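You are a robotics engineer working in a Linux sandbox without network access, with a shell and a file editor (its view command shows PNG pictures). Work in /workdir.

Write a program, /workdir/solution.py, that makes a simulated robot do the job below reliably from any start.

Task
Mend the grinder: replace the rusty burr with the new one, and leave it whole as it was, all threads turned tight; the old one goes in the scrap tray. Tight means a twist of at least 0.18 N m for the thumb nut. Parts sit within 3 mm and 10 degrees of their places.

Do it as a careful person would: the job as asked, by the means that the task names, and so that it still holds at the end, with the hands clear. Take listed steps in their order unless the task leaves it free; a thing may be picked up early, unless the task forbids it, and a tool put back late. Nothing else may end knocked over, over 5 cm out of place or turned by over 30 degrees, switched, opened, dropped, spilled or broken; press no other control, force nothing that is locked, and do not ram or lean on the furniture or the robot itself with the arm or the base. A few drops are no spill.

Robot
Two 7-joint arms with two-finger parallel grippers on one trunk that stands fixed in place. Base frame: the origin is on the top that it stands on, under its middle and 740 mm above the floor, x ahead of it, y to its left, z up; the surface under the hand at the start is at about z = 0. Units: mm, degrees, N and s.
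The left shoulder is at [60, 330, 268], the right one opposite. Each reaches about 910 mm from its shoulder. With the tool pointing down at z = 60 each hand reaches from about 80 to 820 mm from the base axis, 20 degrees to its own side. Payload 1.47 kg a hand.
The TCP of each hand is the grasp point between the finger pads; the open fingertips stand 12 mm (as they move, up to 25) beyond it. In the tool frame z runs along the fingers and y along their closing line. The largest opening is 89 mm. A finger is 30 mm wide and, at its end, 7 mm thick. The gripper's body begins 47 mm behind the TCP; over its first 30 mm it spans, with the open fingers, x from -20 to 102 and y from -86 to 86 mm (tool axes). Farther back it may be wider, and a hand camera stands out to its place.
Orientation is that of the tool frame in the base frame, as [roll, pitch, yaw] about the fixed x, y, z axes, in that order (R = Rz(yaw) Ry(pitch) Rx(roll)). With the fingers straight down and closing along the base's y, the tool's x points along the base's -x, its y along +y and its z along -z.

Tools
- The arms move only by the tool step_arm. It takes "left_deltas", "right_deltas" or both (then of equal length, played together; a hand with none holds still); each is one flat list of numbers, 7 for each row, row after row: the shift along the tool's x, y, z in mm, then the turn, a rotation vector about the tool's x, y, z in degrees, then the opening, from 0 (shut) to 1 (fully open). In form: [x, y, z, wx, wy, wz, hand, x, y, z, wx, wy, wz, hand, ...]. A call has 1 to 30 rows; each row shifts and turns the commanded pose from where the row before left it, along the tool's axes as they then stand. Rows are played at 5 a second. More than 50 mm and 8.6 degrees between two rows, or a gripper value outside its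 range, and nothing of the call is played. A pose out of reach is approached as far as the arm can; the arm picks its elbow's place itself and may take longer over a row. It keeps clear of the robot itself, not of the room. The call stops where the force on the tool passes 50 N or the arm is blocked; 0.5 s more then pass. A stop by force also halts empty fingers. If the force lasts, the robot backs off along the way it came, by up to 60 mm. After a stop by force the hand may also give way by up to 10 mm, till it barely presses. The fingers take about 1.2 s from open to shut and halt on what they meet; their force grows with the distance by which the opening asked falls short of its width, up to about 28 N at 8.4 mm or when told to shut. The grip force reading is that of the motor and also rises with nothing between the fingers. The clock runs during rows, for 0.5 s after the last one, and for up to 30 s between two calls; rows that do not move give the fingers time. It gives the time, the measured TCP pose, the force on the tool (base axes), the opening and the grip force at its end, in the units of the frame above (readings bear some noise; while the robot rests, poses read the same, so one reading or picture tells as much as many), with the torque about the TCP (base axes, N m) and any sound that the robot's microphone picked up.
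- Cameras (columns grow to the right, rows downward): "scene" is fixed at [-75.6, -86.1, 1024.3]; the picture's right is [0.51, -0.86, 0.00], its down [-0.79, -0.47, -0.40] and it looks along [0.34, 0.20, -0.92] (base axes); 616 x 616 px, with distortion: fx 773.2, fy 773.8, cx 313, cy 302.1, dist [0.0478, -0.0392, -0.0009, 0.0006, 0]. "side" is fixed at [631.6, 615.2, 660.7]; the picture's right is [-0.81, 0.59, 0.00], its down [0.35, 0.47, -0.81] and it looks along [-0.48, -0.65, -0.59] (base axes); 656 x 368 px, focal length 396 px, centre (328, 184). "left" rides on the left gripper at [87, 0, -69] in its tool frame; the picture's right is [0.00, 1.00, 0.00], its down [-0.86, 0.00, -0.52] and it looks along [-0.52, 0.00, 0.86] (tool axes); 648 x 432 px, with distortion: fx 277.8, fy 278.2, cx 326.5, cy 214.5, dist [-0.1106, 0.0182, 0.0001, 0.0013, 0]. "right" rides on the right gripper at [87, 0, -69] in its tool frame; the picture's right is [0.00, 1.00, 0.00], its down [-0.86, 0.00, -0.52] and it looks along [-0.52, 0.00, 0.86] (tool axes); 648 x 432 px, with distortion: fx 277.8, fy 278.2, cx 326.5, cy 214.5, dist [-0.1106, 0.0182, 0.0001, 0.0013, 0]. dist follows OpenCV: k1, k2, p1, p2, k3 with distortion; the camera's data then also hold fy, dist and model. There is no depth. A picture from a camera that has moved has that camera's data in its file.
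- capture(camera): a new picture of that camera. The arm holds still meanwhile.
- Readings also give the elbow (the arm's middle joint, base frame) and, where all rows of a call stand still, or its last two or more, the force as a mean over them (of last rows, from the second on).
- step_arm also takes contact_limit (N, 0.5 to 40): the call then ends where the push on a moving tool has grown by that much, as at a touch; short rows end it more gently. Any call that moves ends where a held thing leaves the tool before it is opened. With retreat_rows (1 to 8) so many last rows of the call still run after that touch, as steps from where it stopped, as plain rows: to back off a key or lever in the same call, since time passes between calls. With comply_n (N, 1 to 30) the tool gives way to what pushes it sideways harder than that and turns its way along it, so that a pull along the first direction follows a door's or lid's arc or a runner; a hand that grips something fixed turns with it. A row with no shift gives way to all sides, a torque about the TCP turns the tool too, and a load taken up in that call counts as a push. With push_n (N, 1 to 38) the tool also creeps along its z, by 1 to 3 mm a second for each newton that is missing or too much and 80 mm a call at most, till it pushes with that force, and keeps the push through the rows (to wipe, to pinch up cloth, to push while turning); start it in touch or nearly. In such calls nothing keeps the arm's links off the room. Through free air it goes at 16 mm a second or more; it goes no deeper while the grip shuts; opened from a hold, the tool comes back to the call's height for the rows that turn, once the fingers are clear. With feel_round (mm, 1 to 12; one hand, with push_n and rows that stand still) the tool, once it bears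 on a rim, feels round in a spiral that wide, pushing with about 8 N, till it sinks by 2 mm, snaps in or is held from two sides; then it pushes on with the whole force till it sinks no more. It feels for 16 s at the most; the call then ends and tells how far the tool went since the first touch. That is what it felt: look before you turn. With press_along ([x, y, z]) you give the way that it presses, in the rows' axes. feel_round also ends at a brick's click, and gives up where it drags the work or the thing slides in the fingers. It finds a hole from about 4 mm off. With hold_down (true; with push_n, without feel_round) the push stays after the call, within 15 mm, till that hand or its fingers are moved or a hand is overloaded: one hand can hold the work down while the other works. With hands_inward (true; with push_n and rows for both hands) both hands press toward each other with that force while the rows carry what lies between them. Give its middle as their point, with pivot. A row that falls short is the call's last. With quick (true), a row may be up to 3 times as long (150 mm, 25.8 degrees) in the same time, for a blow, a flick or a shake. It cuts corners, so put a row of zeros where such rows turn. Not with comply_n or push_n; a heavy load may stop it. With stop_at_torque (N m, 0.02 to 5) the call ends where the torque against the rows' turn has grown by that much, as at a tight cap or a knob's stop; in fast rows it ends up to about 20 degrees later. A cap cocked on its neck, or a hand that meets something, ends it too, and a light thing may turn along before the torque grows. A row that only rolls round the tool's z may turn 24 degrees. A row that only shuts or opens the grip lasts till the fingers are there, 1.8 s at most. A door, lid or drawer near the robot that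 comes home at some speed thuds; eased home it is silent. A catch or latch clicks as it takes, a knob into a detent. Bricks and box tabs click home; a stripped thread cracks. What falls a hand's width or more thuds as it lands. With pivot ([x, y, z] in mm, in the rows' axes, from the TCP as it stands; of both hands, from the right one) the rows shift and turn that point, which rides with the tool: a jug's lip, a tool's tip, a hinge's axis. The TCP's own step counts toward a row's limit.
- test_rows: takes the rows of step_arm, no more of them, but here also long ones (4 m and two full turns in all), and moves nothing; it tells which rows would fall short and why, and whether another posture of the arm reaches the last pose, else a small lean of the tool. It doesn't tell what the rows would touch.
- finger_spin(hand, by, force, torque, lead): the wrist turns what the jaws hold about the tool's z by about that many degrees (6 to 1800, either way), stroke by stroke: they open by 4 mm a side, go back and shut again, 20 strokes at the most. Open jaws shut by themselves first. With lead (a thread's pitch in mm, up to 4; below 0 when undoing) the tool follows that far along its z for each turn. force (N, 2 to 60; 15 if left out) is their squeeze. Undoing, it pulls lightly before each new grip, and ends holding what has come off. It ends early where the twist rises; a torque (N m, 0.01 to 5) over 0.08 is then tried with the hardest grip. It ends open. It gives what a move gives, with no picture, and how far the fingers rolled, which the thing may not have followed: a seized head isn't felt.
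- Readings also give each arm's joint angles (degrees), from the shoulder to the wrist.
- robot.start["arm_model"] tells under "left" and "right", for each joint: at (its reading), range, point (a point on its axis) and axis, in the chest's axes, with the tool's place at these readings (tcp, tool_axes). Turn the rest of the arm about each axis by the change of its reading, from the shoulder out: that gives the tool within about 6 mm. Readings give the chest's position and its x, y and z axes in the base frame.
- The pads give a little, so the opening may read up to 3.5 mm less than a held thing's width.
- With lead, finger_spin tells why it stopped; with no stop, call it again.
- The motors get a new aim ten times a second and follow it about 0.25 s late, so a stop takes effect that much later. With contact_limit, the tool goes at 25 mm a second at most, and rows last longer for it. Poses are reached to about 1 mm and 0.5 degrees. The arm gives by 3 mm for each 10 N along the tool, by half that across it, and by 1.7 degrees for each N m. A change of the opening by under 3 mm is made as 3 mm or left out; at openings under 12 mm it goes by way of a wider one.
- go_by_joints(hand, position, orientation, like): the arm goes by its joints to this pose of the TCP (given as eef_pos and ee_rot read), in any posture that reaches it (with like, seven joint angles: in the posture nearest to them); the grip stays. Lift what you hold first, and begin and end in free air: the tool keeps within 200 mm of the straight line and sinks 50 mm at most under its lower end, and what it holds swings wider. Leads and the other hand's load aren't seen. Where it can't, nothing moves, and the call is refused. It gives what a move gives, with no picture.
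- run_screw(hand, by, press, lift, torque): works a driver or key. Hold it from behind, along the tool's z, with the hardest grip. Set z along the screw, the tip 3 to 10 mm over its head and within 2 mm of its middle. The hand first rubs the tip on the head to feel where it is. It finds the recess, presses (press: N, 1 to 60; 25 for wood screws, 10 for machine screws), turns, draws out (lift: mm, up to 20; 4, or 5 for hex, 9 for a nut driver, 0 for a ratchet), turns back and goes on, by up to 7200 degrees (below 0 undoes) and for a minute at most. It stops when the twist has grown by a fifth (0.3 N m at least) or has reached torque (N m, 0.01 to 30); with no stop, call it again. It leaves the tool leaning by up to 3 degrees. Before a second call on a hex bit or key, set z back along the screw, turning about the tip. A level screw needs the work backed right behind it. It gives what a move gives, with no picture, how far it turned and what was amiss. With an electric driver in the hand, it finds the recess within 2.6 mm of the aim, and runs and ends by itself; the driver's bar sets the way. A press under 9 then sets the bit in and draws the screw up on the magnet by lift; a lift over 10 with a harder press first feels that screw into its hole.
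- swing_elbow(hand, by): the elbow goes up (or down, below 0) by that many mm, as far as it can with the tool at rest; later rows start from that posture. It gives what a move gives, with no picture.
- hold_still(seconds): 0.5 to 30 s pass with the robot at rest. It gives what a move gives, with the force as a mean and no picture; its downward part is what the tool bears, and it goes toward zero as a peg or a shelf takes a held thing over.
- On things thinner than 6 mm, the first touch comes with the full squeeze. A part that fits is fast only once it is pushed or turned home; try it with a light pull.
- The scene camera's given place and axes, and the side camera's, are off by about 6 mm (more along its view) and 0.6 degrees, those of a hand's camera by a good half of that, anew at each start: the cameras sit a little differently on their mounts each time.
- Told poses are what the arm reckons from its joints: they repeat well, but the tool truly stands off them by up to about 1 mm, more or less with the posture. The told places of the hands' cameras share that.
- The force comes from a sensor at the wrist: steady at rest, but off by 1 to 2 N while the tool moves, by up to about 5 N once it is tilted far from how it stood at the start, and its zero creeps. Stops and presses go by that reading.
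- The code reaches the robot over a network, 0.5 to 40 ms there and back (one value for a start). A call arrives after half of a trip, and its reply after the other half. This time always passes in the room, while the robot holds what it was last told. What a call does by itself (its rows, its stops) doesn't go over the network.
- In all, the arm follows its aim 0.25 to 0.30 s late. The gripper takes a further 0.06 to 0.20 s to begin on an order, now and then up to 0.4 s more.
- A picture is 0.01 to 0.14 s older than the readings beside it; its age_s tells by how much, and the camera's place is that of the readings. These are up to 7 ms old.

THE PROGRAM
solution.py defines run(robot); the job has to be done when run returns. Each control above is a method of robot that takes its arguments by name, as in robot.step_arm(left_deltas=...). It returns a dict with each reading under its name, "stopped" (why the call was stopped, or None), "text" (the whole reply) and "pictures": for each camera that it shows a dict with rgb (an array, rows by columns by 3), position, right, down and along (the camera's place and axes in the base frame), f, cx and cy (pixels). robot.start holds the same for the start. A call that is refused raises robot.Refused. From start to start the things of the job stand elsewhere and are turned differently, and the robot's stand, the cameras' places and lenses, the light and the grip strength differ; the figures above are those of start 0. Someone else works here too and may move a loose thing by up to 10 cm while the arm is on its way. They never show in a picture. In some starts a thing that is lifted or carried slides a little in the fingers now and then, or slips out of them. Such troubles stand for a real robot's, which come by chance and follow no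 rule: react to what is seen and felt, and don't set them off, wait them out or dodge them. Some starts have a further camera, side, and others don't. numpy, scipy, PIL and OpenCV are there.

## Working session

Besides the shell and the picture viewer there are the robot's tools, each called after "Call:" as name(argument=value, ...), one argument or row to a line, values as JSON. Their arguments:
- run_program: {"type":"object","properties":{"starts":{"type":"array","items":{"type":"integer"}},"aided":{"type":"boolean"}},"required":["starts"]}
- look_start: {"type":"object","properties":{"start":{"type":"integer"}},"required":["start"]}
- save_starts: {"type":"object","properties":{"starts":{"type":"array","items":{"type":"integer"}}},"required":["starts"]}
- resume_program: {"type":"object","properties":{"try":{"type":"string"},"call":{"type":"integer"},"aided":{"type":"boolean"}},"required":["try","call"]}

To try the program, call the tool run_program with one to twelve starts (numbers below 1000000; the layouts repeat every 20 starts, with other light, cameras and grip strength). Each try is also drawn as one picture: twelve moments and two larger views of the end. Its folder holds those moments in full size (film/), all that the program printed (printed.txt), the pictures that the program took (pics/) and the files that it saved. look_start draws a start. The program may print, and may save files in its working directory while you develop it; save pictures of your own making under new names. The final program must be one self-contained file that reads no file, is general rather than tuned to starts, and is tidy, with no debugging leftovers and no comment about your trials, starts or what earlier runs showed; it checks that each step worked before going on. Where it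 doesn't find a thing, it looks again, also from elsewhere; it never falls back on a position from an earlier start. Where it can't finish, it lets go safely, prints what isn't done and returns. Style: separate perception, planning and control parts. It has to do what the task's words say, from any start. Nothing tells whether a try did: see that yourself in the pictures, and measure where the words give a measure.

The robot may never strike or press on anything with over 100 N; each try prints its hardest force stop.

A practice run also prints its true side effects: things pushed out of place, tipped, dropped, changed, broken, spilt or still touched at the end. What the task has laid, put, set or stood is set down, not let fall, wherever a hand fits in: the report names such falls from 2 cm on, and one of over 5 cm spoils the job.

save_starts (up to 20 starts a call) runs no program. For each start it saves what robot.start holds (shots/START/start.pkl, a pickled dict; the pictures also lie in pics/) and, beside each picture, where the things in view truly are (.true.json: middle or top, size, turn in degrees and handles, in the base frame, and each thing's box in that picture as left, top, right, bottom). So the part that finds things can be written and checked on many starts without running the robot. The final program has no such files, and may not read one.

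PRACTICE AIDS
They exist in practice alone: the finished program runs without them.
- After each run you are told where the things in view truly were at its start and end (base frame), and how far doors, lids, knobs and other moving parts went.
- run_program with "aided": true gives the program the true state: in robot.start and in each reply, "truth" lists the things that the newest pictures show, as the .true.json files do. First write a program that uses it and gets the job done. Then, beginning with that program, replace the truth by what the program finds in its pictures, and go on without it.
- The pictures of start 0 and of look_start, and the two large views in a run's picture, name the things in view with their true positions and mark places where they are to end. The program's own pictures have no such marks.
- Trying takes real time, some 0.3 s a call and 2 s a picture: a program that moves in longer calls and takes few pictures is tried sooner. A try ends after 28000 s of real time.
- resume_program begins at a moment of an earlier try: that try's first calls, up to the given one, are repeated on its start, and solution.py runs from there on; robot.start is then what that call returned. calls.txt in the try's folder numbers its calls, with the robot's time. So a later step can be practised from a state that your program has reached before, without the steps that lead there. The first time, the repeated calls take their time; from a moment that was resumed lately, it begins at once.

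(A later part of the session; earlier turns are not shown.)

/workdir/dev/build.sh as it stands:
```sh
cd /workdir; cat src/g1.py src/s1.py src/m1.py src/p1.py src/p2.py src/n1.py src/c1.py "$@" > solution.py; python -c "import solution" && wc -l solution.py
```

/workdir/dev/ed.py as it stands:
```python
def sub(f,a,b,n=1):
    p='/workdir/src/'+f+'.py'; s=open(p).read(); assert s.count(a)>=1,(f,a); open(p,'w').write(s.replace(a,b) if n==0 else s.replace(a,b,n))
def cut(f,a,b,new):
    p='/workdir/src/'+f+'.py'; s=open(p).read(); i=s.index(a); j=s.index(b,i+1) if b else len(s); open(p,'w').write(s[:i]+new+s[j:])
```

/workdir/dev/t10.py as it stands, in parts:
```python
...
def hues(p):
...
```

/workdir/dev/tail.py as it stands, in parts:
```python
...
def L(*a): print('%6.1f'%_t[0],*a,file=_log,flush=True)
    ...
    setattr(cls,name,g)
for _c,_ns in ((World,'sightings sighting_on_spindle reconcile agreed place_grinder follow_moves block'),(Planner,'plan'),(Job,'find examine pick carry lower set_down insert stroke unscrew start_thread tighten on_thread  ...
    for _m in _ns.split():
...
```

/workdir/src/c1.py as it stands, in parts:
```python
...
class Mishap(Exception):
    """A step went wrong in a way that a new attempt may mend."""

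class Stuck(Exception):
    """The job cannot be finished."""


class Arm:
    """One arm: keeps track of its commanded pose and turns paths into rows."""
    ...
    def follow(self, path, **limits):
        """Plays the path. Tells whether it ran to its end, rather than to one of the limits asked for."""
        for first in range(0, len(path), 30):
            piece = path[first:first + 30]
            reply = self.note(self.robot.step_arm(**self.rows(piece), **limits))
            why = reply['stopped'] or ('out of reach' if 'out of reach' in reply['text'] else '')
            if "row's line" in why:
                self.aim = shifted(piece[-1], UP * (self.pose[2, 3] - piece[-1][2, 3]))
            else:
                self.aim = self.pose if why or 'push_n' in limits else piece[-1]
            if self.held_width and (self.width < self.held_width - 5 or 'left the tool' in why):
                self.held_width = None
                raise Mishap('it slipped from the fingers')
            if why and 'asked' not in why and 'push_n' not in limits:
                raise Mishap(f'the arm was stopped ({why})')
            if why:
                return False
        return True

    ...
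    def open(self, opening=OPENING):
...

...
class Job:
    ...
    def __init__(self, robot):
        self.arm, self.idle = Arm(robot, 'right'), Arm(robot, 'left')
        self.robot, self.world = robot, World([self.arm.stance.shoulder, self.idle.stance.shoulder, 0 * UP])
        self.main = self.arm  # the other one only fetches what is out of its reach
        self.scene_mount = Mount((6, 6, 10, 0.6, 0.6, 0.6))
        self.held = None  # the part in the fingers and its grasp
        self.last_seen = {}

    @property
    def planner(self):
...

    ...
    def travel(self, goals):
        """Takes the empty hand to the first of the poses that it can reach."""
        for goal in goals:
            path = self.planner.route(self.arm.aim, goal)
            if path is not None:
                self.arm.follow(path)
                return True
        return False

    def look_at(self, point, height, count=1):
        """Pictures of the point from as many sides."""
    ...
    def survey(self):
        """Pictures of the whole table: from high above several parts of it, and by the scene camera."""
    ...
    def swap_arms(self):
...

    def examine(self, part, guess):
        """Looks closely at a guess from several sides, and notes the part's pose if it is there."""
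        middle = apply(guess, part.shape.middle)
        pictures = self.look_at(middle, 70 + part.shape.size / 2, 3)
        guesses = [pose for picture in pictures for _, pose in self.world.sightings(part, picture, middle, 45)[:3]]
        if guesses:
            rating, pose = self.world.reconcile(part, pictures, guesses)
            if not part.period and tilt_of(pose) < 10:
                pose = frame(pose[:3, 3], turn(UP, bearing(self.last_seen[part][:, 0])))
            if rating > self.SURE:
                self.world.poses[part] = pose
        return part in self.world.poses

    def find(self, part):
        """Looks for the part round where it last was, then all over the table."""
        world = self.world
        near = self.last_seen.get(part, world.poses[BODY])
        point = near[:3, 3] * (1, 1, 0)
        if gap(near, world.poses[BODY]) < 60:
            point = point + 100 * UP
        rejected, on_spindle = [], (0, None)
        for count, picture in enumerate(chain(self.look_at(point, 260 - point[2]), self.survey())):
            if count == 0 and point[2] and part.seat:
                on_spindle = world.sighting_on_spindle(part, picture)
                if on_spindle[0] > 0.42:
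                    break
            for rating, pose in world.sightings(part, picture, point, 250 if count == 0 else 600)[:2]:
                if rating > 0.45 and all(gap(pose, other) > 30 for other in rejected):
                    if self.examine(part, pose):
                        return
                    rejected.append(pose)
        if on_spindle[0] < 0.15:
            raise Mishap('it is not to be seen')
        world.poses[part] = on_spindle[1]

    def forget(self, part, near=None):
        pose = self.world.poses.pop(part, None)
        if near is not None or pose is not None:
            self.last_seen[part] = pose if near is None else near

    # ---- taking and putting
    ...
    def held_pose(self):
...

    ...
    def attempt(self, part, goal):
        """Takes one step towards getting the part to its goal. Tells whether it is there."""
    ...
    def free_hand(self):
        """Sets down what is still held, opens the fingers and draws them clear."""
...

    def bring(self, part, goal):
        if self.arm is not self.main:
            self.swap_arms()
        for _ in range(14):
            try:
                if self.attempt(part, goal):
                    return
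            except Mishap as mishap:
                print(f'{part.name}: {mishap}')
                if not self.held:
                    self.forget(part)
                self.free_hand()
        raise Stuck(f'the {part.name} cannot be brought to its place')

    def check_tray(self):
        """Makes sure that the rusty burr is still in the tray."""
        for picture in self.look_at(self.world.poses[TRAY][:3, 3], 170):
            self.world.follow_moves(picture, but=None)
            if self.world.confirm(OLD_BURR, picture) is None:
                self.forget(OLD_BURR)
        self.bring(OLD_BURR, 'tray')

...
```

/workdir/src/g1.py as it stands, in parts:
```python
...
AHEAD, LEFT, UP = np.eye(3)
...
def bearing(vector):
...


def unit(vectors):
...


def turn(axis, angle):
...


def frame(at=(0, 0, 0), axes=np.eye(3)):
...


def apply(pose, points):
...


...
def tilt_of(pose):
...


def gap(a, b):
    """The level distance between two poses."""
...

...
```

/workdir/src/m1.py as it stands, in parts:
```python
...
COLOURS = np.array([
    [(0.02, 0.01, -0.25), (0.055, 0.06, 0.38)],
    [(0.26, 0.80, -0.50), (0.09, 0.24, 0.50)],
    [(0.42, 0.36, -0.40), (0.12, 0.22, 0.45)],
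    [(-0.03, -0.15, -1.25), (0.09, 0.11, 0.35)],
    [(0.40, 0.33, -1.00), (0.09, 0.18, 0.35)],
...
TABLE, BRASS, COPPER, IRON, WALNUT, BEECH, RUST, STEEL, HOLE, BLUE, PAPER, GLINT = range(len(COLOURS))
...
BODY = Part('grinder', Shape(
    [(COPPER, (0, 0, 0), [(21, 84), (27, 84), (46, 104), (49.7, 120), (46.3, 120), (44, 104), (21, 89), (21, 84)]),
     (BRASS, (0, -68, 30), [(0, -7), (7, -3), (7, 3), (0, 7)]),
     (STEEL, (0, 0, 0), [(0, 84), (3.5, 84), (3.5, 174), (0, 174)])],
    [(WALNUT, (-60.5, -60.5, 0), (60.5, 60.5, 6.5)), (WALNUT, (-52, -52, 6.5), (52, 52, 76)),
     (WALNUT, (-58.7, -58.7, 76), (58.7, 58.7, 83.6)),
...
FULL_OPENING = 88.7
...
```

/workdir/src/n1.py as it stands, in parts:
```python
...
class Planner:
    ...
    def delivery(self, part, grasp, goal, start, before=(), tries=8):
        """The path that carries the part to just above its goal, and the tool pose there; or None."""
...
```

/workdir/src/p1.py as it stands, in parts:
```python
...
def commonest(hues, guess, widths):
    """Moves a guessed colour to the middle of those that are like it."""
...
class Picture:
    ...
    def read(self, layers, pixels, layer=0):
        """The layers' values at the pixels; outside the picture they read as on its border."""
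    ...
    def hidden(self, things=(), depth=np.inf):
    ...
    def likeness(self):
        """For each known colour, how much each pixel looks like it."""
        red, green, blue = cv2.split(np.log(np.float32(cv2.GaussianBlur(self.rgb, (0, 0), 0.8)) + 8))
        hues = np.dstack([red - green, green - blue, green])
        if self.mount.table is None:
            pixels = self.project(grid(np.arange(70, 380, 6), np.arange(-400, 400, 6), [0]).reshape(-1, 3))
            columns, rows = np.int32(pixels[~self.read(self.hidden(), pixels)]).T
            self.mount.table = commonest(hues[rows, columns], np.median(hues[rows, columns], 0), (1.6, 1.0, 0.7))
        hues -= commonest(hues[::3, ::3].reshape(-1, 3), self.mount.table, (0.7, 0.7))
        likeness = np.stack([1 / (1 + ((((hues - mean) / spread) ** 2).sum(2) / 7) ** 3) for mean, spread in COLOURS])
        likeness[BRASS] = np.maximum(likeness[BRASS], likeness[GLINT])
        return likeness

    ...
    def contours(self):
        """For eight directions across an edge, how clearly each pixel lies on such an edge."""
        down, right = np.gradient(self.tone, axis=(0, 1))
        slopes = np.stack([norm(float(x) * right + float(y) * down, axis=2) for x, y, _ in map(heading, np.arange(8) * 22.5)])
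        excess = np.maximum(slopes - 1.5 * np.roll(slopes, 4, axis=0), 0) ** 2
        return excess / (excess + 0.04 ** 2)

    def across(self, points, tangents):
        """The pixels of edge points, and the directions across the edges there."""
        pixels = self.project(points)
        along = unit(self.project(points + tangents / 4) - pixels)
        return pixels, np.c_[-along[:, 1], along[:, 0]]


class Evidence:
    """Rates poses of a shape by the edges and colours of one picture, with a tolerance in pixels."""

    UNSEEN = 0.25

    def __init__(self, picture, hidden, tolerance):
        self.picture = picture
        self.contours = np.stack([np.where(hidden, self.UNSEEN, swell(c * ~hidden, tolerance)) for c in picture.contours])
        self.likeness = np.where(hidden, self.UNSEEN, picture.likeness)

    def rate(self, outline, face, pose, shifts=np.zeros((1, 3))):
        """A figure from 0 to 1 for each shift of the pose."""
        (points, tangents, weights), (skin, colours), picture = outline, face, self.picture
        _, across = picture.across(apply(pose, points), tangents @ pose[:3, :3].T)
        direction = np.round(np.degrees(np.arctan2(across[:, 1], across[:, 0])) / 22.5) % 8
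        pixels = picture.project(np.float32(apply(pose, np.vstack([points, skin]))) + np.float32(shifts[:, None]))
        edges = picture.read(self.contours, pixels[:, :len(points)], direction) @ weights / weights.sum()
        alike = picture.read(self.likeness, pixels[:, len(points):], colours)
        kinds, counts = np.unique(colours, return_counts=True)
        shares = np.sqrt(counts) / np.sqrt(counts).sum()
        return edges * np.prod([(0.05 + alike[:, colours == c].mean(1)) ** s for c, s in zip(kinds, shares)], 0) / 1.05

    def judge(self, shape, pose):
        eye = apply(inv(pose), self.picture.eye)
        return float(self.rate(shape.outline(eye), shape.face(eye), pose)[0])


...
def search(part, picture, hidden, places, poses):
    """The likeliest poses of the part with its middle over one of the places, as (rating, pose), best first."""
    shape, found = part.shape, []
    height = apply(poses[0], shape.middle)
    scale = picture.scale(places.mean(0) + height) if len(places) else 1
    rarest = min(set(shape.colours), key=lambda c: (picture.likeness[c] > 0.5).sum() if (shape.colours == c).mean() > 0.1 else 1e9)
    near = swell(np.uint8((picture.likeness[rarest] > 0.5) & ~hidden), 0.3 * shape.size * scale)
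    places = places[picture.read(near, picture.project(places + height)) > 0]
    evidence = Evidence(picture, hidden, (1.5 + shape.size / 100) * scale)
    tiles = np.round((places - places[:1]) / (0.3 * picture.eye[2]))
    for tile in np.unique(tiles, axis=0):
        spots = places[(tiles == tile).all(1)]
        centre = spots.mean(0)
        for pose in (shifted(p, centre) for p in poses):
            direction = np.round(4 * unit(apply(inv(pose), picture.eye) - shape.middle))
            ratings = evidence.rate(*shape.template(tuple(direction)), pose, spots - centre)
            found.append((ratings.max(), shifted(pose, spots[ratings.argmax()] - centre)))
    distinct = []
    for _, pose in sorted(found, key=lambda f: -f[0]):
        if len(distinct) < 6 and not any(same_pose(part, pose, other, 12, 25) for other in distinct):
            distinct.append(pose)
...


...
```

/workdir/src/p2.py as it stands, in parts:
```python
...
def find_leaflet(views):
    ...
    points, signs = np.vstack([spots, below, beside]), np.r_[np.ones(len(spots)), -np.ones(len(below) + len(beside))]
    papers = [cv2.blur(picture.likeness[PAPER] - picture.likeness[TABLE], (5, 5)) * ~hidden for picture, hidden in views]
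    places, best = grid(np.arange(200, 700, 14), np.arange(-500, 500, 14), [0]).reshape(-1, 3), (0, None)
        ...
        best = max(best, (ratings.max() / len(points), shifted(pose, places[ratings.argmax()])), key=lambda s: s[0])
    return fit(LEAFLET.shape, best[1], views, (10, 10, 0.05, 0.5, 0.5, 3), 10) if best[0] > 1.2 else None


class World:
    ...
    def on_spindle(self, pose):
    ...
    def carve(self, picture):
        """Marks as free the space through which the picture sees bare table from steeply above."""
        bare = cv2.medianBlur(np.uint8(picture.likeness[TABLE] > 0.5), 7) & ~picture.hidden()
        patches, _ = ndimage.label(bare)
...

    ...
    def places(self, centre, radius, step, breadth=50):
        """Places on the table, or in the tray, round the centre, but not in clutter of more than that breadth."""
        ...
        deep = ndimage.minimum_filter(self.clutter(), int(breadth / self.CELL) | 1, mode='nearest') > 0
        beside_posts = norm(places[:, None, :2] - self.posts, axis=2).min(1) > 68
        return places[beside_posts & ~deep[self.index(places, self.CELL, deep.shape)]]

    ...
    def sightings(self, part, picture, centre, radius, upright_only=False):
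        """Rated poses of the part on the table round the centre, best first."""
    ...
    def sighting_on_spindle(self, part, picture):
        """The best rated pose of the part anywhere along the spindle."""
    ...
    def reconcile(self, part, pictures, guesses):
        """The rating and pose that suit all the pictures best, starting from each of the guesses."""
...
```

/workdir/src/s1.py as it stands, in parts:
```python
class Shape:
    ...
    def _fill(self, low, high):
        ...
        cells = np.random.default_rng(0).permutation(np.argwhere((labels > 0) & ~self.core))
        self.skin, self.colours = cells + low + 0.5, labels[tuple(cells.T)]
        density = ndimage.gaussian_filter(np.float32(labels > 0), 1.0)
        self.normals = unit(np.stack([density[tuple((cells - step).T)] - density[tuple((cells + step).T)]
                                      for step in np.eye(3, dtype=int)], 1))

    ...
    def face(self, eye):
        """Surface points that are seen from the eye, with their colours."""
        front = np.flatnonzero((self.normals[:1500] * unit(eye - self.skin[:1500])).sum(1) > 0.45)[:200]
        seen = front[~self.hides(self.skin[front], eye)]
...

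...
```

```bash
cd /workdir && python - <<'E'
exec(open('/workdir/dev/ed.py').read())
sub('p1','''            columns, rows = np.int32(pixels[~self.read(self.hidden(), pixels)]).T
            self.mount.table = commonest(hues[rows, columns], np.median(hues[rows, columns], 0), (1.6, 1.0, 0.7))
''','''            columns, rows = np.int32(pixels[~self.read(self.hidden(), pixels)]).T
            wood = hues[rows, columns] if len(rows) > 200 else hues.reshape(-1, 3)
            self.mount.table = commonest(wood, np.median(wood, 0), (1.6, 1.0, 0.7))
''')
sub('p2','''        beside_posts = norm(places[:, None, :2] - self.posts, axis=2).min(1) > 68
        return places[beside_posts & ~deep''','''        beside_posts = norm(places[:, None, :2] - self.posts, axis=2).min(1) > 68
        return places[beside_posts & (places[:, 0] > 0) & ~deep''')
sub('c1','''class Stuck(Exception):''','''class OutOfReach(Mishap):
    """The arm fell short of a pose without touching anything."""


class Lost(Mishap):
    """A thing is nowhere to be seen."""


class Stuck(Exception):''')
sub('c1','''                raise Mishap(f'the arm was stopped ({why})')
''','''                raise (Mishap if reply['stopped'] else OutOfReach)(f'the arm was stopped ({why})')
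''')
sub('c1','''            if path is not None:
                self.arm.follow(path)
                return True
        return False
''','''            with suppress(OutOfReach):
                if path is not None:
                    return self.arm.follow(path)
        return False
''')
cut('c1','    def examine(self, part, guess):','    def forget(self','''    def examine(self, part, guess):
        """Looks closely at a guess from several sides. Gives the rating and pose that suit those pictures best."""
        middle = apply(guess, part.shape.middle)
        pictures = self.look_at(middle, 70 + part.shape.size / 2, 3)
        guesses = [pose for picture in pictures for _, pose in self.world.sightings(part, picture, middle, 45)[:3]]
        if not guesses:
            return 0, guess
        rating, pose = self.world.reconcile(part, pictures, guesses)
        if not part.period and tilt_of(pose) < 10:
            pose = frame(pose[:3, 3], turn(UP, bearing(self.last_seen[part][:, 0])))
        return rating, pose

    def guesses(self, part, point, close_ups):
        """Poses that the part may have on the table: clear ones as the pictures are taken, then faint ones."""
        faint = []
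        for picture in chain(close_ups, self.survey()):
            found = self.world.sightings(part, picture, point, 250 if picture in close_ups else 600)[:2]
            yield from (pose for rating, pose in found if rating > 0.45)
            faint += found
        yield from (pose for _, pose in sorted(faint, key=lambda s: -s[0])[:6])

    def finds(self, part):
        """Rated poses of the part: on the spindle if it was lost there, then wherever something is like it."""
        near = self.last_seen.get(part, self.world.poses[BODY])
        point, over_grinder = near[:3, 3] * (1, 1, 0), gap(near, self.world.poses[BODY]) < 60
        close_ups = self.look_at(point + 100 * over_grinder * UP, 260 - 100 * over_grinder)
        for picture in close_ups if over_grinder and part.seat else ():
            rating, pose = self.world.sighting_on_spindle(part, picture)
            yield (rating + 0.04 if rating > 0.42 else min(rating + 0.2, self.SURE)), pose
        tried = []
        for guess in self.guesses(part, point, close_ups):
            if all(gap(guess, other) > 30 for other in tried):
                tried.append(guess)
                yield self.examine(part, guess)

    def find(self, part):
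        """Notes the part's pose. Failing a sure find, the best doubtful one is believed, but only once."""
        best = 0.34, None
        for rating, pose in self.finds(part):
            if rating > self.SURE:
                self.world.poses[part] = pose
                return
            if rating > best[0] and not any(part is other and gap(pose, at) < 10 for other, at in self.doubts):
                best = rating, pose
        if best[1] is None:
            raise Lost('it is not to be seen')
        self.world.poses[part] = best[1]
        self.doubts.append((part, best[1]))

''')
sub('c1',"        self.last_seen = {}\n","        self.last_seen, self.doubts = {}, []\n")
cut('c1','    def bring(self, part, goal):','    def check_tray','''    def bring(self, part, goal):
        if self.arm is not self.main:
            self.swap_arms()
        patience = 30
        while patience > 0:
            patience -= 1
            try:
                if self.attempt(part, goal):
                    return
            except Lost:
                if goal == 'aside':
                    return  # it is off the grinder, and is sought again when it is needed
                patience -= 10
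            except Mishap as mishap:
                print(f'{part.name}: {mishap}')
                if not self.held:
                    self.forget(part)
                self.free_hand()
        raise Stuck(f'the {part.name} cannot be brought to its place')

''')
E
cat >> dev/tail.py <<'E'
E
cat > dev/drop.py <<'E'

# ======== dev only: let parts go at random points of their carries
_rng=[None]; _drops={}; _cut=[None]
_carry=Job.carry; _rows=Arm.rows
def _r2(self,path):
    r=_rows(self,path)
    if _cut[0] is not None:
        v=r[self.side+'_deltas']
        for k in range(_cut[0],len(path)): v[7*k+6]=(self.width+12)/FULL_OPENING
    return r
Arm.rows=_r2
def _carry2(self,goal):
    part,grasp=self.held
    if _rng[0] is None: _rng[0]=np.random.default_rng(int(abs(self.robot.start['pictures']['scene']['position'][0])*10)+SEED)
    if _drops.get(part,0)<MAXDROPS and _rng[0].random()<PDROP and not self.world.on_spindle(self.held_pose())&(goal=='seat'):
        d=self.planner.delivery(part,grasp,goal,self.arm.aim)
        if d:
            _drops[part]=_drops.get(part,0)+1; path=d[0]; k=int(_rng[0].integers(0,len(path)))
            if k>24: self.arm.follow(path[:k-24]); path=path[k-24:]; k=24
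            path=(path+[path[-1]]*4)[:k+4]; _cut[0]=k; self.arm.held_width=None
            try: self.arm.follow(path)
            finally: _cut[0]=None; self.arm.opening=round(self.arm.width)
            self.robot.hold_still(seconds=1.0)
            L('DROPPED',part.name,goal,k,'of',len(d[0])); raise Mishap('dropped on purpose')
    return _carry(self,goal)
Job.carry=_carry2
SEED,PDROP,MAXDROPS=0,0.45,2
E
sed -i 's/find examine pick/find examine pick/' dev/tail.py; bash dev/build.sh dev/tail.py
```

```text
1712 solution.py
```

Call:
run_program(
  starts=[6,33,105,114,115,116,117,119,137,138,147,152],
  aided=true,
)

```text
start 6: the program ran to its end; ended at 472 s after 342 calls; force stops 0; side effects: none; picture: runs/032_start6/film.png
truly, at the start (base frame, mm): new burr middle [362.0, 110.0, 28.0], turned 128.0 degrees; hopper lid middle [270.0, 270.0, 132.0], turned -90.0 degrees; grinder crank middle [270.0, 229.0, 170.0], turned -90.0 degrees; thumb nut middle [270.0, 270.0, 174.0], turned -90.0 degrees; scrap tray top [320.0, -40.0, 4.0], turned -90.0 degrees; porch pitcher middle [660.0, -262.0, 69.0], turned -90.0 degrees; grounds drawer middle [255.0, 270.0, 24.0], slid to 0.0 (shut 0.0, open 60.0)
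truly, at the end (base frame, mm): new burr middle [270.0, 270.0, 94.0], turned -180.0 degrees; hopper lid middle [270.0, 270.0, 132.0], turned -90.0 degrees; grinder crank middle [268.0, 230.0, 170.0], turned -93.0 degrees; thumb nut middle [270.0, 270.0, 174.0], turned 19.0 degrees; rusty burr middle [325.0, -38.0, 32.0], turned -120.0 degrees; scrap tray top [320.0, -40.0, 4.0], turned -90.0 degrees; scrap tray middle [320.0, -40.0, 14.0], turned -90.0 degrees; grinder leaflet middle [580.0, 191.0, 133.0], turned -79.0 degrees; grounds drawer middle [255.0, 270.0, 24.0], slid to 0.0 (shut 0.0, open 60.0)
truly, parts that move: grounds drawer slides from 0 (shut) to 60 (open) mm: 0 at the start, 0 to 0 on the way, 0 at the end
Done: the new burr is in, the thumb nut is tight and the rusty burr is in the scrap tray.
t 472 real 756 cpu 44 pics 24 tests 99

start 33: the program ran to its end; ended at 433 s after 330 calls; force stops 0; side effects: none; picture: runs/032_start33/film.png
truly, at the start (base frame, mm): new burr middle [335.0, 76.0, 28.0], turned -46.0 degrees; hopper lid middle [220.0, 70.0, 132.0], turned -90.0 degrees; grinder crank middle [220.0, 29.0, 170.0], turned -90.0 degrees; thumb nut middle [220.0, 70.0, 174.0], turned -90.0 degrees; scrap tray top [270.0, -240.0, 4.0], turned -90.0 degrees; grinder leaflet middle [521.0, 17.0, 133.0], turned -78.0 degrees; grounds drawer middle [205.0, 70.0, 24.0], slid to 0.0 (shut 0.0, open 60.0)
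truly, at the end (base frame, mm): new burr middle [220.0, 70.0, 94.0], turned 0.0 degrees; hopper lid middle [220.0, 70.0, 132.0], turned -90.0 degrees; grinder crank middle [218.0, 30.0, 170.0], turned -93.0 degrees; thumb nut middle [220.0, 70.0, 174.0], turned -28.0 degrees; rusty burr middle [268.0, -235.0, 32.0], turned -120.0 degrees; scrap tray top [270.0, -240.0, 4.0], turned -90.0 degrees; scrap tray middle [270.0, -240.0, 14.0], turned -90.0 degrees; grinder leaflet middle [521.0, 17.0, 133.0], turned -78.0 degrees; grounds drawer middle [205.0, 70.0, 24.0], slid to 0.0 (shut 0.0, open 60.0)
truly, parts that move: grounds drawer slides from 0 (shut) to 60 (open) mm: 0 at the start, 0 to 0 on the way, 0 at the end
Done: the new burr is in, the thumb nut is tight and the rusty burr is in the scrap tray.
t 433 real 714 cpu 43 pics 21 tests 93

start 105: the program ran to its end; ended at 507 s after 394 calls; force stops 0; side effects: none; picture: runs/032_start105/film.png
truly, at the start (base frame, mm): new burr middle [289.0, 107.0, 28.0], turned 135.0 degrees; hopper lid middle [220.0, 270.0, 132.0], turned -90.0 degrees; grinder crank middle [220.0, 229.0, 170.0], turned -90.0 degrees; thumb nut middle [220.0, 270.0, 174.0], turned -90.0 degrees; scrap tray top [270.0, -40.0, 4.0], turned -90.0 degrees; grinder leaflet middle [498.0, 150.0, 133.0], turned -96.0 degrees; scrap tray middle [270.0, -40.0, 14.0], turned -90.0 degrees; grounds drawer middle [205.0, 270.0, 24.0], slid to 0.0 (shut 0.0, open 60.0)
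truly, at the end (base frame, mm): new burr middle [220.0, 270.0, 94.0], turned -180.0 degrees; hopper lid middle [220.0, 270.0, 132.0], turned -90.0 degrees; grinder crank middle [218.0, 230.0, 170.0], turned -93.0 degrees; thumb nut middle [220.0, 270.0, 174.0], turned -69.0 degrees; rusty burr middle [270.0, -37.0, 32.0], turned -117.0 degrees; scrap tray top [270.0, -40.0, 4.0], turned -90.0 degrees; scrap tray middle [270.0, -40.0, 14.0], turned -90.0 degrees; grinder leaflet middle [498.0, 150.0, 133.0], turned -96.0 degrees; grounds drawer middle [205.0, 270.0, 24.0], slid to 0.0 (shut 0.0, open 60.0)
truly, parts that move: grounds drawer slides from 0 (shut) to 60 (open) mm: 0 at the start, 0 to 0 on the way, 0 at the end
Done: the new burr is in, the thumb nut is tight and the rusty burr is in the scrap tray.
t 507 real 810 cpu 40 pics 21 tests 97

start 114: the program ran to its end; ended at 451 s after 335 calls; force stops 0; side effects: none; picture: runs/032_start114/film.png
truly, at the start (base frame, mm): new burr middle [228.0, -32.0, 28.0], turned -147.0 degrees; hopper lid middle [270.0, 120.0, 132.0], turned -90.0 degrees; grinder crank middle [270.0, 79.0, 170.0], turned -90.0 degrees; thumb nut middle [270.0, 120.0, 174.0], turned -90.0 degrees; scrap tray top [320.0, -190.0, 4.0], turned -90.0 degrees; grinder leaflet middle [529.0, 166.0, 133.0], turned -78.0 degrees; grounds drawer middle [255.0, 120.0, 24.0], slid to 0.0 (shut 0.0, open 60.0); scrap tray middle [320.0, -190.0, 14.0], turned -90.0 degrees
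truly, at the end (base frame, mm): new burr middle [270.0, 120.0, 94.0], turned 180.0 degrees; hopper lid middle [269.0, 120.0, 132.0], turned -90.0 degrees; grinder crank middle [268.0, 80.0, 170.0], turned -93.0 degrees; thumb nut middle [270.0, 120.0, 174.0], turned -167.0 degrees; rusty burr middle [320.0, -184.0, 32.0], turned -120.0 degrees; scrap tray top [320.0, -190.0, 4.0], turned -90.0 degrees; scrap tray middle [320.0, -190.0, 14.0], turned -90.0 degrees; grounds drawer middle [255.0, 120.0, 24.0], slid to 0.0 (shut 0.0, open 60.0)
truly, parts that move: grounds drawer slides from 0 (shut) to 60 (open) mm: 0 at the start, 0 to 0 on the way, 0 at the end
Done: the new burr is in, the thumb nut is tight and the rusty burr is in the scrap tray.
t 451 real 735 cpu 40 pics 21 tests 93

start 115: the program ran to its end; ended at 534 s after 364 calls; force stops 0; side effects: none; picture: runs/032_start115/film.png
truly, at the start (base frame, mm): new burr middle [152.0, -15.0, 28.0], turned -64.0 degrees; hopper lid middle [270.0, 120.0, 132.0], turned -90.0 degrees; grinder crank middle [270.0, 79.0, 170.0], turned -90.0 degrees; thumb nut middle [270.0, 120.0, 174.0], turned -90.0 degrees; scrap tray top [320.0, -190.0, 4.0], turned -90.0 degrees; grinder leaflet middle [576.0, 102.0, 133.0], turned -108.0 degrees; scrap tray middle [320.0, -190.0, 14.0], turned -90.0 degrees
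truly, at the end (base frame, mm): new burr middle [270.0, 120.0, 94.0], turned -90.0 degrees; hopper lid middle [271.0, 120.0, 132.0], turned -90.0 degrees; grinder crank middle [268.0, 80.0, 170.0], turned -93.0 degrees; thumb nut middle [270.0, 120.0, 174.0], turned -179.0 degrees; rusty burr middle [321.0, -198.0, 32.0], turned -120.0 degrees; scrap tray top [320.0, -190.0, 4.0], turned -90.0 degrees; scrap tray middle [320.0, -190.0, 14.0], turned -90.0 degrees; grounds drawer middle [255.0, 120.0, 24.0], slid to 0.0 (shut 0.0, open 60.0)
truly, parts that move: grounds drawer slides from 0 (shut) to 60 (open) mm: 0 at the start, 0 to 0 on the way, 0 at the end
Done: the new burr is in, the thumb nut is tight and the rusty burr is in the scrap tray.
t 534 real 885 cpu 42 pics 21 tests 93

start 116: the program ran to its end; ended at 527 s after 349 calls; force stops 0; side effects: none; picture: runs/032_start116/film.png
truly, at the start (base frame, mm): new burr middle [362.0, -42.0, 28.0], turned 75.0 degrees; hopper lid middle [270.0, 120.0, 132.0], turned -90.0 degrees; grinder crank middle [270.0, 79.0, 170.0], turned -90.0 degrees; thumb nut middle [270.0, 120.0, 174.0], turned -90.0 degrees; scrap tray top [211.0, -43.0, 4.0], turned 61.0 degrees; grounds drawer middle [255.0, 120.0, 24.0], slid to 0.0 (shut 0.0, open 60.0); grinder leaflet middle [583.0, 28.0, 133.0], turned -106.0 degrees
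truly, at the end (base frame, mm): new burr middle [270.0, 120.0, 94.0], turned 90.0 degrees; hopper lid middle [270.0, 120.0, 132.0], turned -90.0 degrees; grinder crank middle [268.0, 80.0, 170.0], turned -93.0 degrees; thumb nut middle [270.0, 120.0, 174.0], turned 173.0 degrees; rusty burr middle [213.0, -38.0, 32.0], turned -89.0 degrees; scrap tray top [211.0, -43.0, 4.0], turned 61.0 degrees; scrap tray middle [211.0, -43.0, 14.0], turned 61.0 degrees; grounds drawer middle [255.0, 120.0, 24.0], slid to 0.0 (shut 0.0, open 60.0); grinder leaflet middle [583.0, 28.0, 133.0], turned -106.0 degrees
truly, parts that move: grounds drawer slides from 0 (shut) to 60 (open) mm: 0 at the start, 0 to 0 on the way, 0 at the end
Done: the new burr is in, the thumb nut is tight and the rusty burr is in the scrap tray.
t 527 real 871 cpu 41 pics 21 tests 93

start 117: the program ran to its end; ended at 453 s after 344 calls; force stops 0; side effects: none; picture: runs/032_start117/film.png
truly, at the start (base frame, mm): new burr middle [246.0, 11.0, 28.0], turned 124.0 degrees; hopper lid middle [270.0, 170.0, 132.0], turned -90.0 degrees; grinder crank middle [270.0, 129.0, 170.0], turned -90.0 degrees; thumb nut middle [270.0, 170.0, 174.0], turned -90.0 degrees; scrap tray top [320.0, -140.0, 4.0], turned -90.0 degrees; scrap tray middle [320.0, -140.0, 14.0], turned -90.0 degrees; grounds drawer middle [255.0, 170.0, 24.0], slid to 0.0 (shut 0.0, open 60.0); grinder leaflet middle [508.0, 306.0, 133.0], turned -92.0 degrees
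truly, at the end (base frame, mm): new burr middle [270.0, 170.0, 94.0], turned -180.0 degrees; hopper lid middle [270.0, 170.0, 132.0], turned -90.0 degrees; grinder crank middle [268.0, 130.0, 170.0], turned -93.0 degrees; thumb nut middle [270.0, 170.0, 174.0], turned -29.0 degrees; rusty burr middle [317.0, -134.0, 32.0], turned -120.0 degrees; scrap tray top [320.0, -140.0, 4.0], turned -90.0 degrees; scrap tray middle [320.0, -140.0, 14.0], turned -90.0 degrees; grinder leaflet middle [508.0, 306.0, 133.0], turned -92.0 degrees; grounds drawer middle [255.0, 170.0, 24.0], slid to 0.0 (shut 0.0, open 60.0)
truly, parts that move: grounds drawer slides from 0 (shut) to 60 (open) mm: 0 at the start, 0 to 0 on the way, 0 at the end
Done: the new burr is in, the thumb nut is tight and the rusty burr is in the scrap tray.
t 453 real 738 cpu 44 pics 22 tests 95

start 119: the program ran to its end; ended at 483 s after 351 calls; force stops 0; side effects: none; picture: runs/032_start119/film.png
truly, at the start (base frame, mm): new burr middle [105.0, -11.0, 28.0], turned 27.0 degrees; hopper lid middle [220.0, 120.0, 132.0], turned -90.0 degrees; grinder crank middle [220.0, 79.0, 170.0], turned -90.0 degrees; thumb nut middle [220.0, 120.0, 174.0], turned -90.0 degrees; scrap tray top [259.0, -122.0, 4.0], turned -21.0 degrees; grinder leaflet middle [507.0, 255.0, 133.0], turned -110.0 degrees; scrap tray middle [259.0, -122.0, 14.0], turned -21.0 degrees; grounds drawer middle [205.0, 120.0, 24.0], slid to 0.0 (shut 0.0, open 60.0)
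truly, at the end (base frame, mm): new burr middle [220.0, 120.0, 94.0], turned 0.0 degrees; hopper lid middle [220.0, 121.0, 132.0], turned -90.0 degrees; grinder crank middle [218.0, 80.0, 170.0], turned -93.0 degrees; thumb nut middle [220.0, 120.0, 174.0], turned -72.0 degrees; rusty burr middle [265.0, -116.0, 32.0], turned -111.0 degrees; scrap tray top [259.0, -122.0, 4.0], turned -21.0 degrees; scrap tray middle [259.0, -122.0, 14.0], turned -21.0 degrees; grounds drawer middle [205.0, 120.0, 24.0], slid to 0.0 (shut 0.0, open 60.0)
truly, parts that move: grounds drawer slides from 0 (shut) to 60 (open) mm: 0 at the start, 0 to 0 on the way, 0 at the end
new burr: it is not where it was
Done: the new burr is in, the thumb nut is tight and the rusty burr is in the scrap tray.
t 483 real 757 cpu 47 pics 26 tests 99

start 137: the program ran to its end; ended at 509 s after 389 calls; force stops 0; side effects: none; picture: runs/032_start137/film.png
truly, at the start (base frame, mm): new burr middle [246.0, 11.0, 28.0], turned 124.0 degrees; hopper lid middle [270.0, 170.0, 132.0], turned -90.0 degrees; grinder crank middle [270.0, 129.0, 170.0], turned -90.0 degrees; thumb nut middle [270.0, 170.0, 174.0], turned -90.0 degrees; scrap tray top [320.0, -140.0, 4.0], turned -90.0 degrees; grinder leaflet middle [508.0, 306.0, 133.0], turned -92.0 degrees; scrap tray middle [320.0, -140.0, 14.0], turned -90.0 degrees; grounds drawer middle [255.0, 170.0, 24.0], slid to 0.0 (shut 0.0, open 60.0)
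truly, at the end (base frame, mm): new burr middle [270.0, 170.0, 94.0], turned 90.0 degrees; hopper lid middle [270.0, 170.0, 132.0], turned -90.0 degrees; grinder crank middle [268.0, 130.0, 170.0], turned -93.0 degrees; thumb nut middle [270.0, 170.0, 174.0], turned -90.0 degrees; rusty burr middle [318.0, -141.0, 32.0], turned -120.0 degrees; scrap tray top [320.0, -140.0, 4.0], turned -90.0 degrees; scrap tray middle [320.0, -140.0, 14.0], turned -90.0 degrees; grinder leaflet middle [508.0, 306.0, 133.0], turned -92.0 degrees; grounds drawer middle [255.0, 170.0, 24.0], slid to 0.0 (shut 0.0, open 60.0)
truly, parts that move: grounds drawer slides from 0 (shut) to 60 (open) mm: 0 at the start, 0 to 0 on the way, 0 at the end
thumb nut: it is not where it was
Done: the new burr is in, the thumb nut is tight and the rusty burr is in the scrap tray.
t 509 real 798 cpu 47 pics 30 tests 105

start 138: the program ran to its end; ended at 464 s after 338 calls; force stops 0; side effects: none; picture: runs/032_start138/film.png
truly, at the start (base frame, mm): new burr middle [174.0, -20.0, 28.0], turned -84.0 degrees; hopper lid middle [220.0, 120.0, 132.0], turned -90.0 degrees; grinder crank middle [220.0, 79.0, 170.0], turned -90.0 degrees; thumb nut middle [220.0, 120.0, 174.0], turned -90.0 degrees; scrap tray top [323.0, -83.0, 4.0], turned 63.0 degrees; grounds drawer middle [205.0, 120.0, 24.0], slid to 0.0 (shut 0.0, open 60.0); grinder leaflet middle [572.0, 70.0, 133.0], turned -87.0 degrees; scrap tray middle [323.0, -83.0, 14.0], turned 63.0 degrees
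truly, at the end (base frame, mm): new burr middle [220.0, 120.0, 94.0], turned -91.0 degrees; hopper lid middle [220.0, 119.0, 132.0], turned -90.0 degrees; grinder crank middle [218.0, 80.0, 170.0], turned -93.0 degrees; thumb nut middle [220.0, 120.0, 174.0], turned -44.0 degrees; rusty burr middle [324.0, -75.0, 32.0], turned -118.0 degrees; scrap tray top [323.0, -83.0, 4.0], turned 63.0 degrees; scrap tray middle [323.0, -83.0, 14.0], turned 63.0 degrees; grinder leaflet middle [572.0, 70.0, 133.0], turned -87.0 degrees; grounds drawer middle [205.0, 120.0, 24.0], slid to 0.0 (shut 0.0, open 60.0)
truly, parts that move: grounds drawer slides from 0 (shut) to 60 (open) mm: 0 at the start, 0 to 0 on the way, 0 at the end
Done: the new burr is in, the thumb nut is tight and the rusty burr is in the scrap tray.
t 464 real 750 cpu 47 pics 21 tests 91

start 147: the program did not end by itself; ended at 29 s after 19 calls; force stops 0; side effects: none; picture: runs/032_start147/film.png
truly, at the start (base frame, mm): new burr middle [342.0, -24.0, 28.0], turned -63.0 degrees; hopper lid middle [270.0, 70.0, 132.0], turned -90.0 degrees; grinder crank middle [270.0, 29.0, 170.0], turned -90.0 degrees; thumb nut middle [270.0, 70.0, 174.0], turned -90.0 degrees; scrap tray top [320.0, -240.0, 4.0], turned -90.0 degrees; grinder leaflet middle [541.0, 113.0, 133.0], turned -100.0 degrees; grounds drawer middle [255.0, 70.0, 24.0], slid to 0.0 (shut 0.0, open 60.0)
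truly, at the end (base frame, mm): new burr middle [342.0, -24.0, 28.0], turned -63.0 degrees; hopper lid middle [270.0, 70.0, 132.0], turned -90.0 degrees; grinder crank middle [270.0, 29.0, 170.0], turned -90.0 degrees; thumb nut middle [270.0, 70.0, 174.0], turned -90.0 degrees; scrap tray top [320.0, -240.0, 4.0], turned -90.0 degrees; grounds drawer middle [255.0, 70.0, 24.0], slid to 0.0 (shut 0.0, open 60.0); grinder leaflet middle [541.0, 113.0, 133.0], turned -100.0 degrees; scrap tray middle [320.0, -240.0, 14.0], turned -90.0 degrees
truly, parts that move: grounds drawer slides from 0 (shut) to 60 (open) mm: 0 at the start, 0 to 0 on the way, 0 at the end

start 152: the program ran to its end; ended at 589 s after 410 calls; force stops 0; side effects: none; picture: runs/032_start152/film.png
truly, at the start (base frame, mm): new burr middle [131.0, 136.0, 28.0], turned 47.0 degrees; hopper lid middle [270.0, 70.0, 132.0], turned -90.0 degrees; grinder crank middle [270.0, 29.0, 170.0], turned -90.0 degrees; thumb nut middle [270.0, 70.0, 174.0], turned -90.0 degrees; scrap tray top [320.0, -240.0, 4.0], turned -90.0 degrees; grounds drawer middle [255.0, 70.0, 24.0], slid to 0.0 (shut 0.0, open 60.0); grinder leaflet middle [601.0, 120.0, 133.0], turned -102.0 degrees
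truly, at the end (base frame, mm): new burr middle [270.0, 70.0, 94.0], turned 1.0 degrees; hopper lid middle [270.0, 70.0, 132.0], turned -90.0 degrees; grinder crank middle [268.0, 30.0, 170.0], turned -93.0 degrees; thumb nut middle [270.0, 70.0, 174.0], turned -36.0 degrees; rusty burr middle [321.0, -232.0, 32.0], turned -120.0 degrees; scrap tray top [320.0, -240.0, 4.0], turned -90.0 degrees; scrap tray middle [320.0, -240.0, 14.0], turned -90.0 degrees; grounds drawer middle [255.0, 70.0, 24.0], slid to 0.0 (shut 0.0, open 60.0)
truly, parts that move: grounds drawer slides from 0 (shut) to 60 (open) mm: 0 at the start, 0 to 0 on the way, 0 at the end
crank: it slipped from the fingers
Done: the new burr is in, the thumb nut is tight and the rusty burr is in the scrap tray.
t 589 real 945 cpu 50 pics 33 tests 108
```

```bash
cd /workdir && ls runs/032_start147; cat runs/032_start147/printed.txt | tail; tail -5 runs/032_start147/log.txt | cut -c1-200; tail -3 runs/032_start147/calls.txt; dmesg 2>/dev/null | tail -3; free -m
```

```text
calls.txt
film
film.png
log.txt
p001.pkl
p002.pkl
p003.pkl
p004.pkl
p005.pkl
p006.pkl
pics
printed.txt
solution.py
  29.1 sightings scrap tray pic6 [269.6  70.7  -0. ] 520 True -> ((0.25 [330.7 -242.0 -0.0 y91 t0]) (0.20 [308.1 -239.8 -0.0 y169 t0]) (0.16 [322.8 -232.1 -0.0 y153 t0])) cpu0.5
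  29.1 agreed scrap tray (pic1 pic2 pic3) -> (0.76 [319.7 -232.4 0.0 y91 t0]) cpu6.7
  29.1 sightings new burr pic1 [269.6  70.7  -0. ] 520 True -> ((0.41 [303.6 -153.7 -0.0 y85 t0]) (0.41 [58.9 474.0 -0.0 y73 t0]) (0.32 [316.3 -153.9 -0.0 y0 t0])) cpu1.1
  29.1 sightings new burr pic2 [269.6  70.7  -0. ] 520 True -> ((0.68 [341.6 -22.4 0.0 y89 t0]) (0.42 [383.7 -179.5 0.0 y13 t0]) (0.39 [383.7 -193.0 0.0 y85 t0])) cpu1.2
  29.1 sightings new burr pic3 [269.6  70.7  -0. ] 520 True -> ((0.48 [340.8 -21.4 0.0 y27 t0]) (0.39 [378.9 -161.6 0.0 y75 t0]) (0.31 [134.0 -337.0 0.0 y61 t0])) cpu1.2
17 27.1 s test_rows
18 29.1 s step_arm
19 29.1 s capture
               total        used        free      shared  buff/cache   available
Mem:            3984         371        3028          13         810        3613
Swap:              0           0           0
```

```bash
cd /workdir && python - <<'E'
exec(open('/workdir/dev/ed.py').read())
sub('p1','''        """For each known colour, how much each pixel looks like it."""''','''        """For each known colour, how much each pixel looks like it, in percent."""''')
sub('p1','''        likeness = np.stack([1 / (1 + ((((hues - mean) / spread) ** 2).sum(2) / 7) ** 3) for mean, spread in COLOURS])
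''','''        distances = ((((hues - mean) / spread) ** 2).sum(2) / 7 for mean, spread in COLOURS)
        likeness = np.stack([np.uint8(100.5 / (1 + d * d * d)) for d in distances])
''')
cut('p1','''        """For eight directions across an edge''','    def across(','''        """For eight directions across an edge, how clearly each pixel lies on such an edge, in percent."""
        down, right = np.gradient(self.tone, axis=(0, 1))
        slopes = [norm(float(x) * right + float(y) * down, axis=2) for x, y, _ in map(heading, np.arange(8) * 22.5)]
        excesses = (np.maximum(slopes[k] - 1.5 * slopes[k - 4], 0) ** 2 for k in range(8))
        return np.stack([np.uint8(100.5 * e / (e + 0.04 ** 2)) for e in excesses])

''')
sub('p1',"    UNSEEN = 0.25\n","    UNSEEN = np.uint8(25)\n")
sub('p1',"direction) @ weights / weights.sum()\n","direction) @ weights / weights.sum() / 100\n")
sub('p1',"(0.05 + alike[:, colours == c].mean(1))","(0.05 + alike[:, colours == c].mean(1) / 100)")
sub('p1',"(picture.likeness[c] > 0.5)","(picture.likeness[c] > 50)")
sub('p1',"(picture.likeness[rarest] > 0.5)","(picture.likeness[rarest] > 50)")
sub('p2',"cv2.blur(picture.likeness[PAPER] - picture.likeness[TABLE], (5, 5)) * ~hidden","cv2.blur(np.float32(picture.likeness[PAPER]) - picture.likeness[TABLE], (5, 5)) * ~hidden")
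sub('p2',"if best[0] > 1.2 else","if best[0] > 120 else")
sub('p2',"picture.likeness[TABLE] > 0.5","picture.likeness[TABLE] > 50")
sub('s1',"self.skin, self.colours = cells + low + 0.5,","self.skin, self.colours = np.float32(cells + low + 0.5),")
sub('s1',"""        self.normals = unit(np.stack([density[tuple((cells - step).T)] - density[tuple((cells + step).T)]
""","""        self.normals = unit(np.stack([density[tuple((cells[:1500] - step).T)] - density[tuple((cells[:1500] + step).T)]
""")
sub('s1',"(self.normals[:1500] * unit(eye - self.skin[:1500]))","(self.normals * unit(eye - self.skin[:len(self.normals)]))")
E
grep -n "likeness\|contours" src/p1.py src/p2.py src/n1.py src/c1.py | grep -v "def " | cut -c1-150; sed -i 's/r,pose=w.agreed(part,ps); rss(part.name)/t0=time.time(); r,pose=w.agreed(part,ps); print(r,pose[:2,3],time.time()-t0); rss(part.name)/' dev/t14.py; python dev/t14.py
```

```text
src/p1.py:95:        likeness = np.stack([np.uint8(100.5 / (1 + d * d * d)) for d in distances])
src/p1.py:96:        likeness[BRASS] = np.maximum(likeness[BRASS], likeness[GLINT])
src/p1.py:97:        return likeness
src/p1.py:121:        self.contours = np.stack([np.where(hidden, self.UNSEEN, swell(c * ~hidden, tolerance)) for c in picture.contours])
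src/p1.py:122:        self.likeness = np.where(hidden, self.UNSEEN, picture.likeness)
src/p1.py:130:        edges = picture.read(self.contours, pixels[:, :len(points)], direction) @ weights / weights.sum() / 100
src/p1.py:131:        alike = picture.read(self.likeness, pixels[:, len(points):], colours)
src/p1.py:208:    rarest = min(set(shape.colours), key=lambda c: (picture.likeness[c] > 50).sum() if (shape.colours == c).mean() > 0.1 else 1e9)
src/p1.py:209:    near = swell(np.uint8((picture.likeness[rarest] > 50) & ~hidden), 0.3 * shape.size * scale)
src/p2.py:25:    papers = [cv2.blur(np.float32(picture.likeness[PAPER]) - picture.likeness[TABLE], (5, 5)) * ~hidden for picture, hidden in views]
src/p2.py:76:        bare = cv2.medianBlur(np.uint8(picture.likeness[TABLE] > 50), 7) & ~picture.hidden()
0 10 10
libs 78 78
import 143 113
pics 146 146
whole 204 163
carve 204 174
search 204 180
leaflet 204 190
uint8 uint8 float32
0.6722447312256019 [ 324.61950335 -225.4836241 ] 6.42923641204834
scrap tray 223 223
0.4786652531228043 [346.62834399 -21.67249811] 9.16394829750061
new burr 233 233
[('grinder', 134506, (179, 140, 194)), ('leaflet', 257646, (424, 309, 7)), ('grinder', 111296, (170, 140, 178)), ('scrap tray', 54276, (144, 114, 32))]
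```

```bash
cd /workdir && bash dev/build.sh dev/tail.py dev/drop.py
```

```text
1740 solution.py
```

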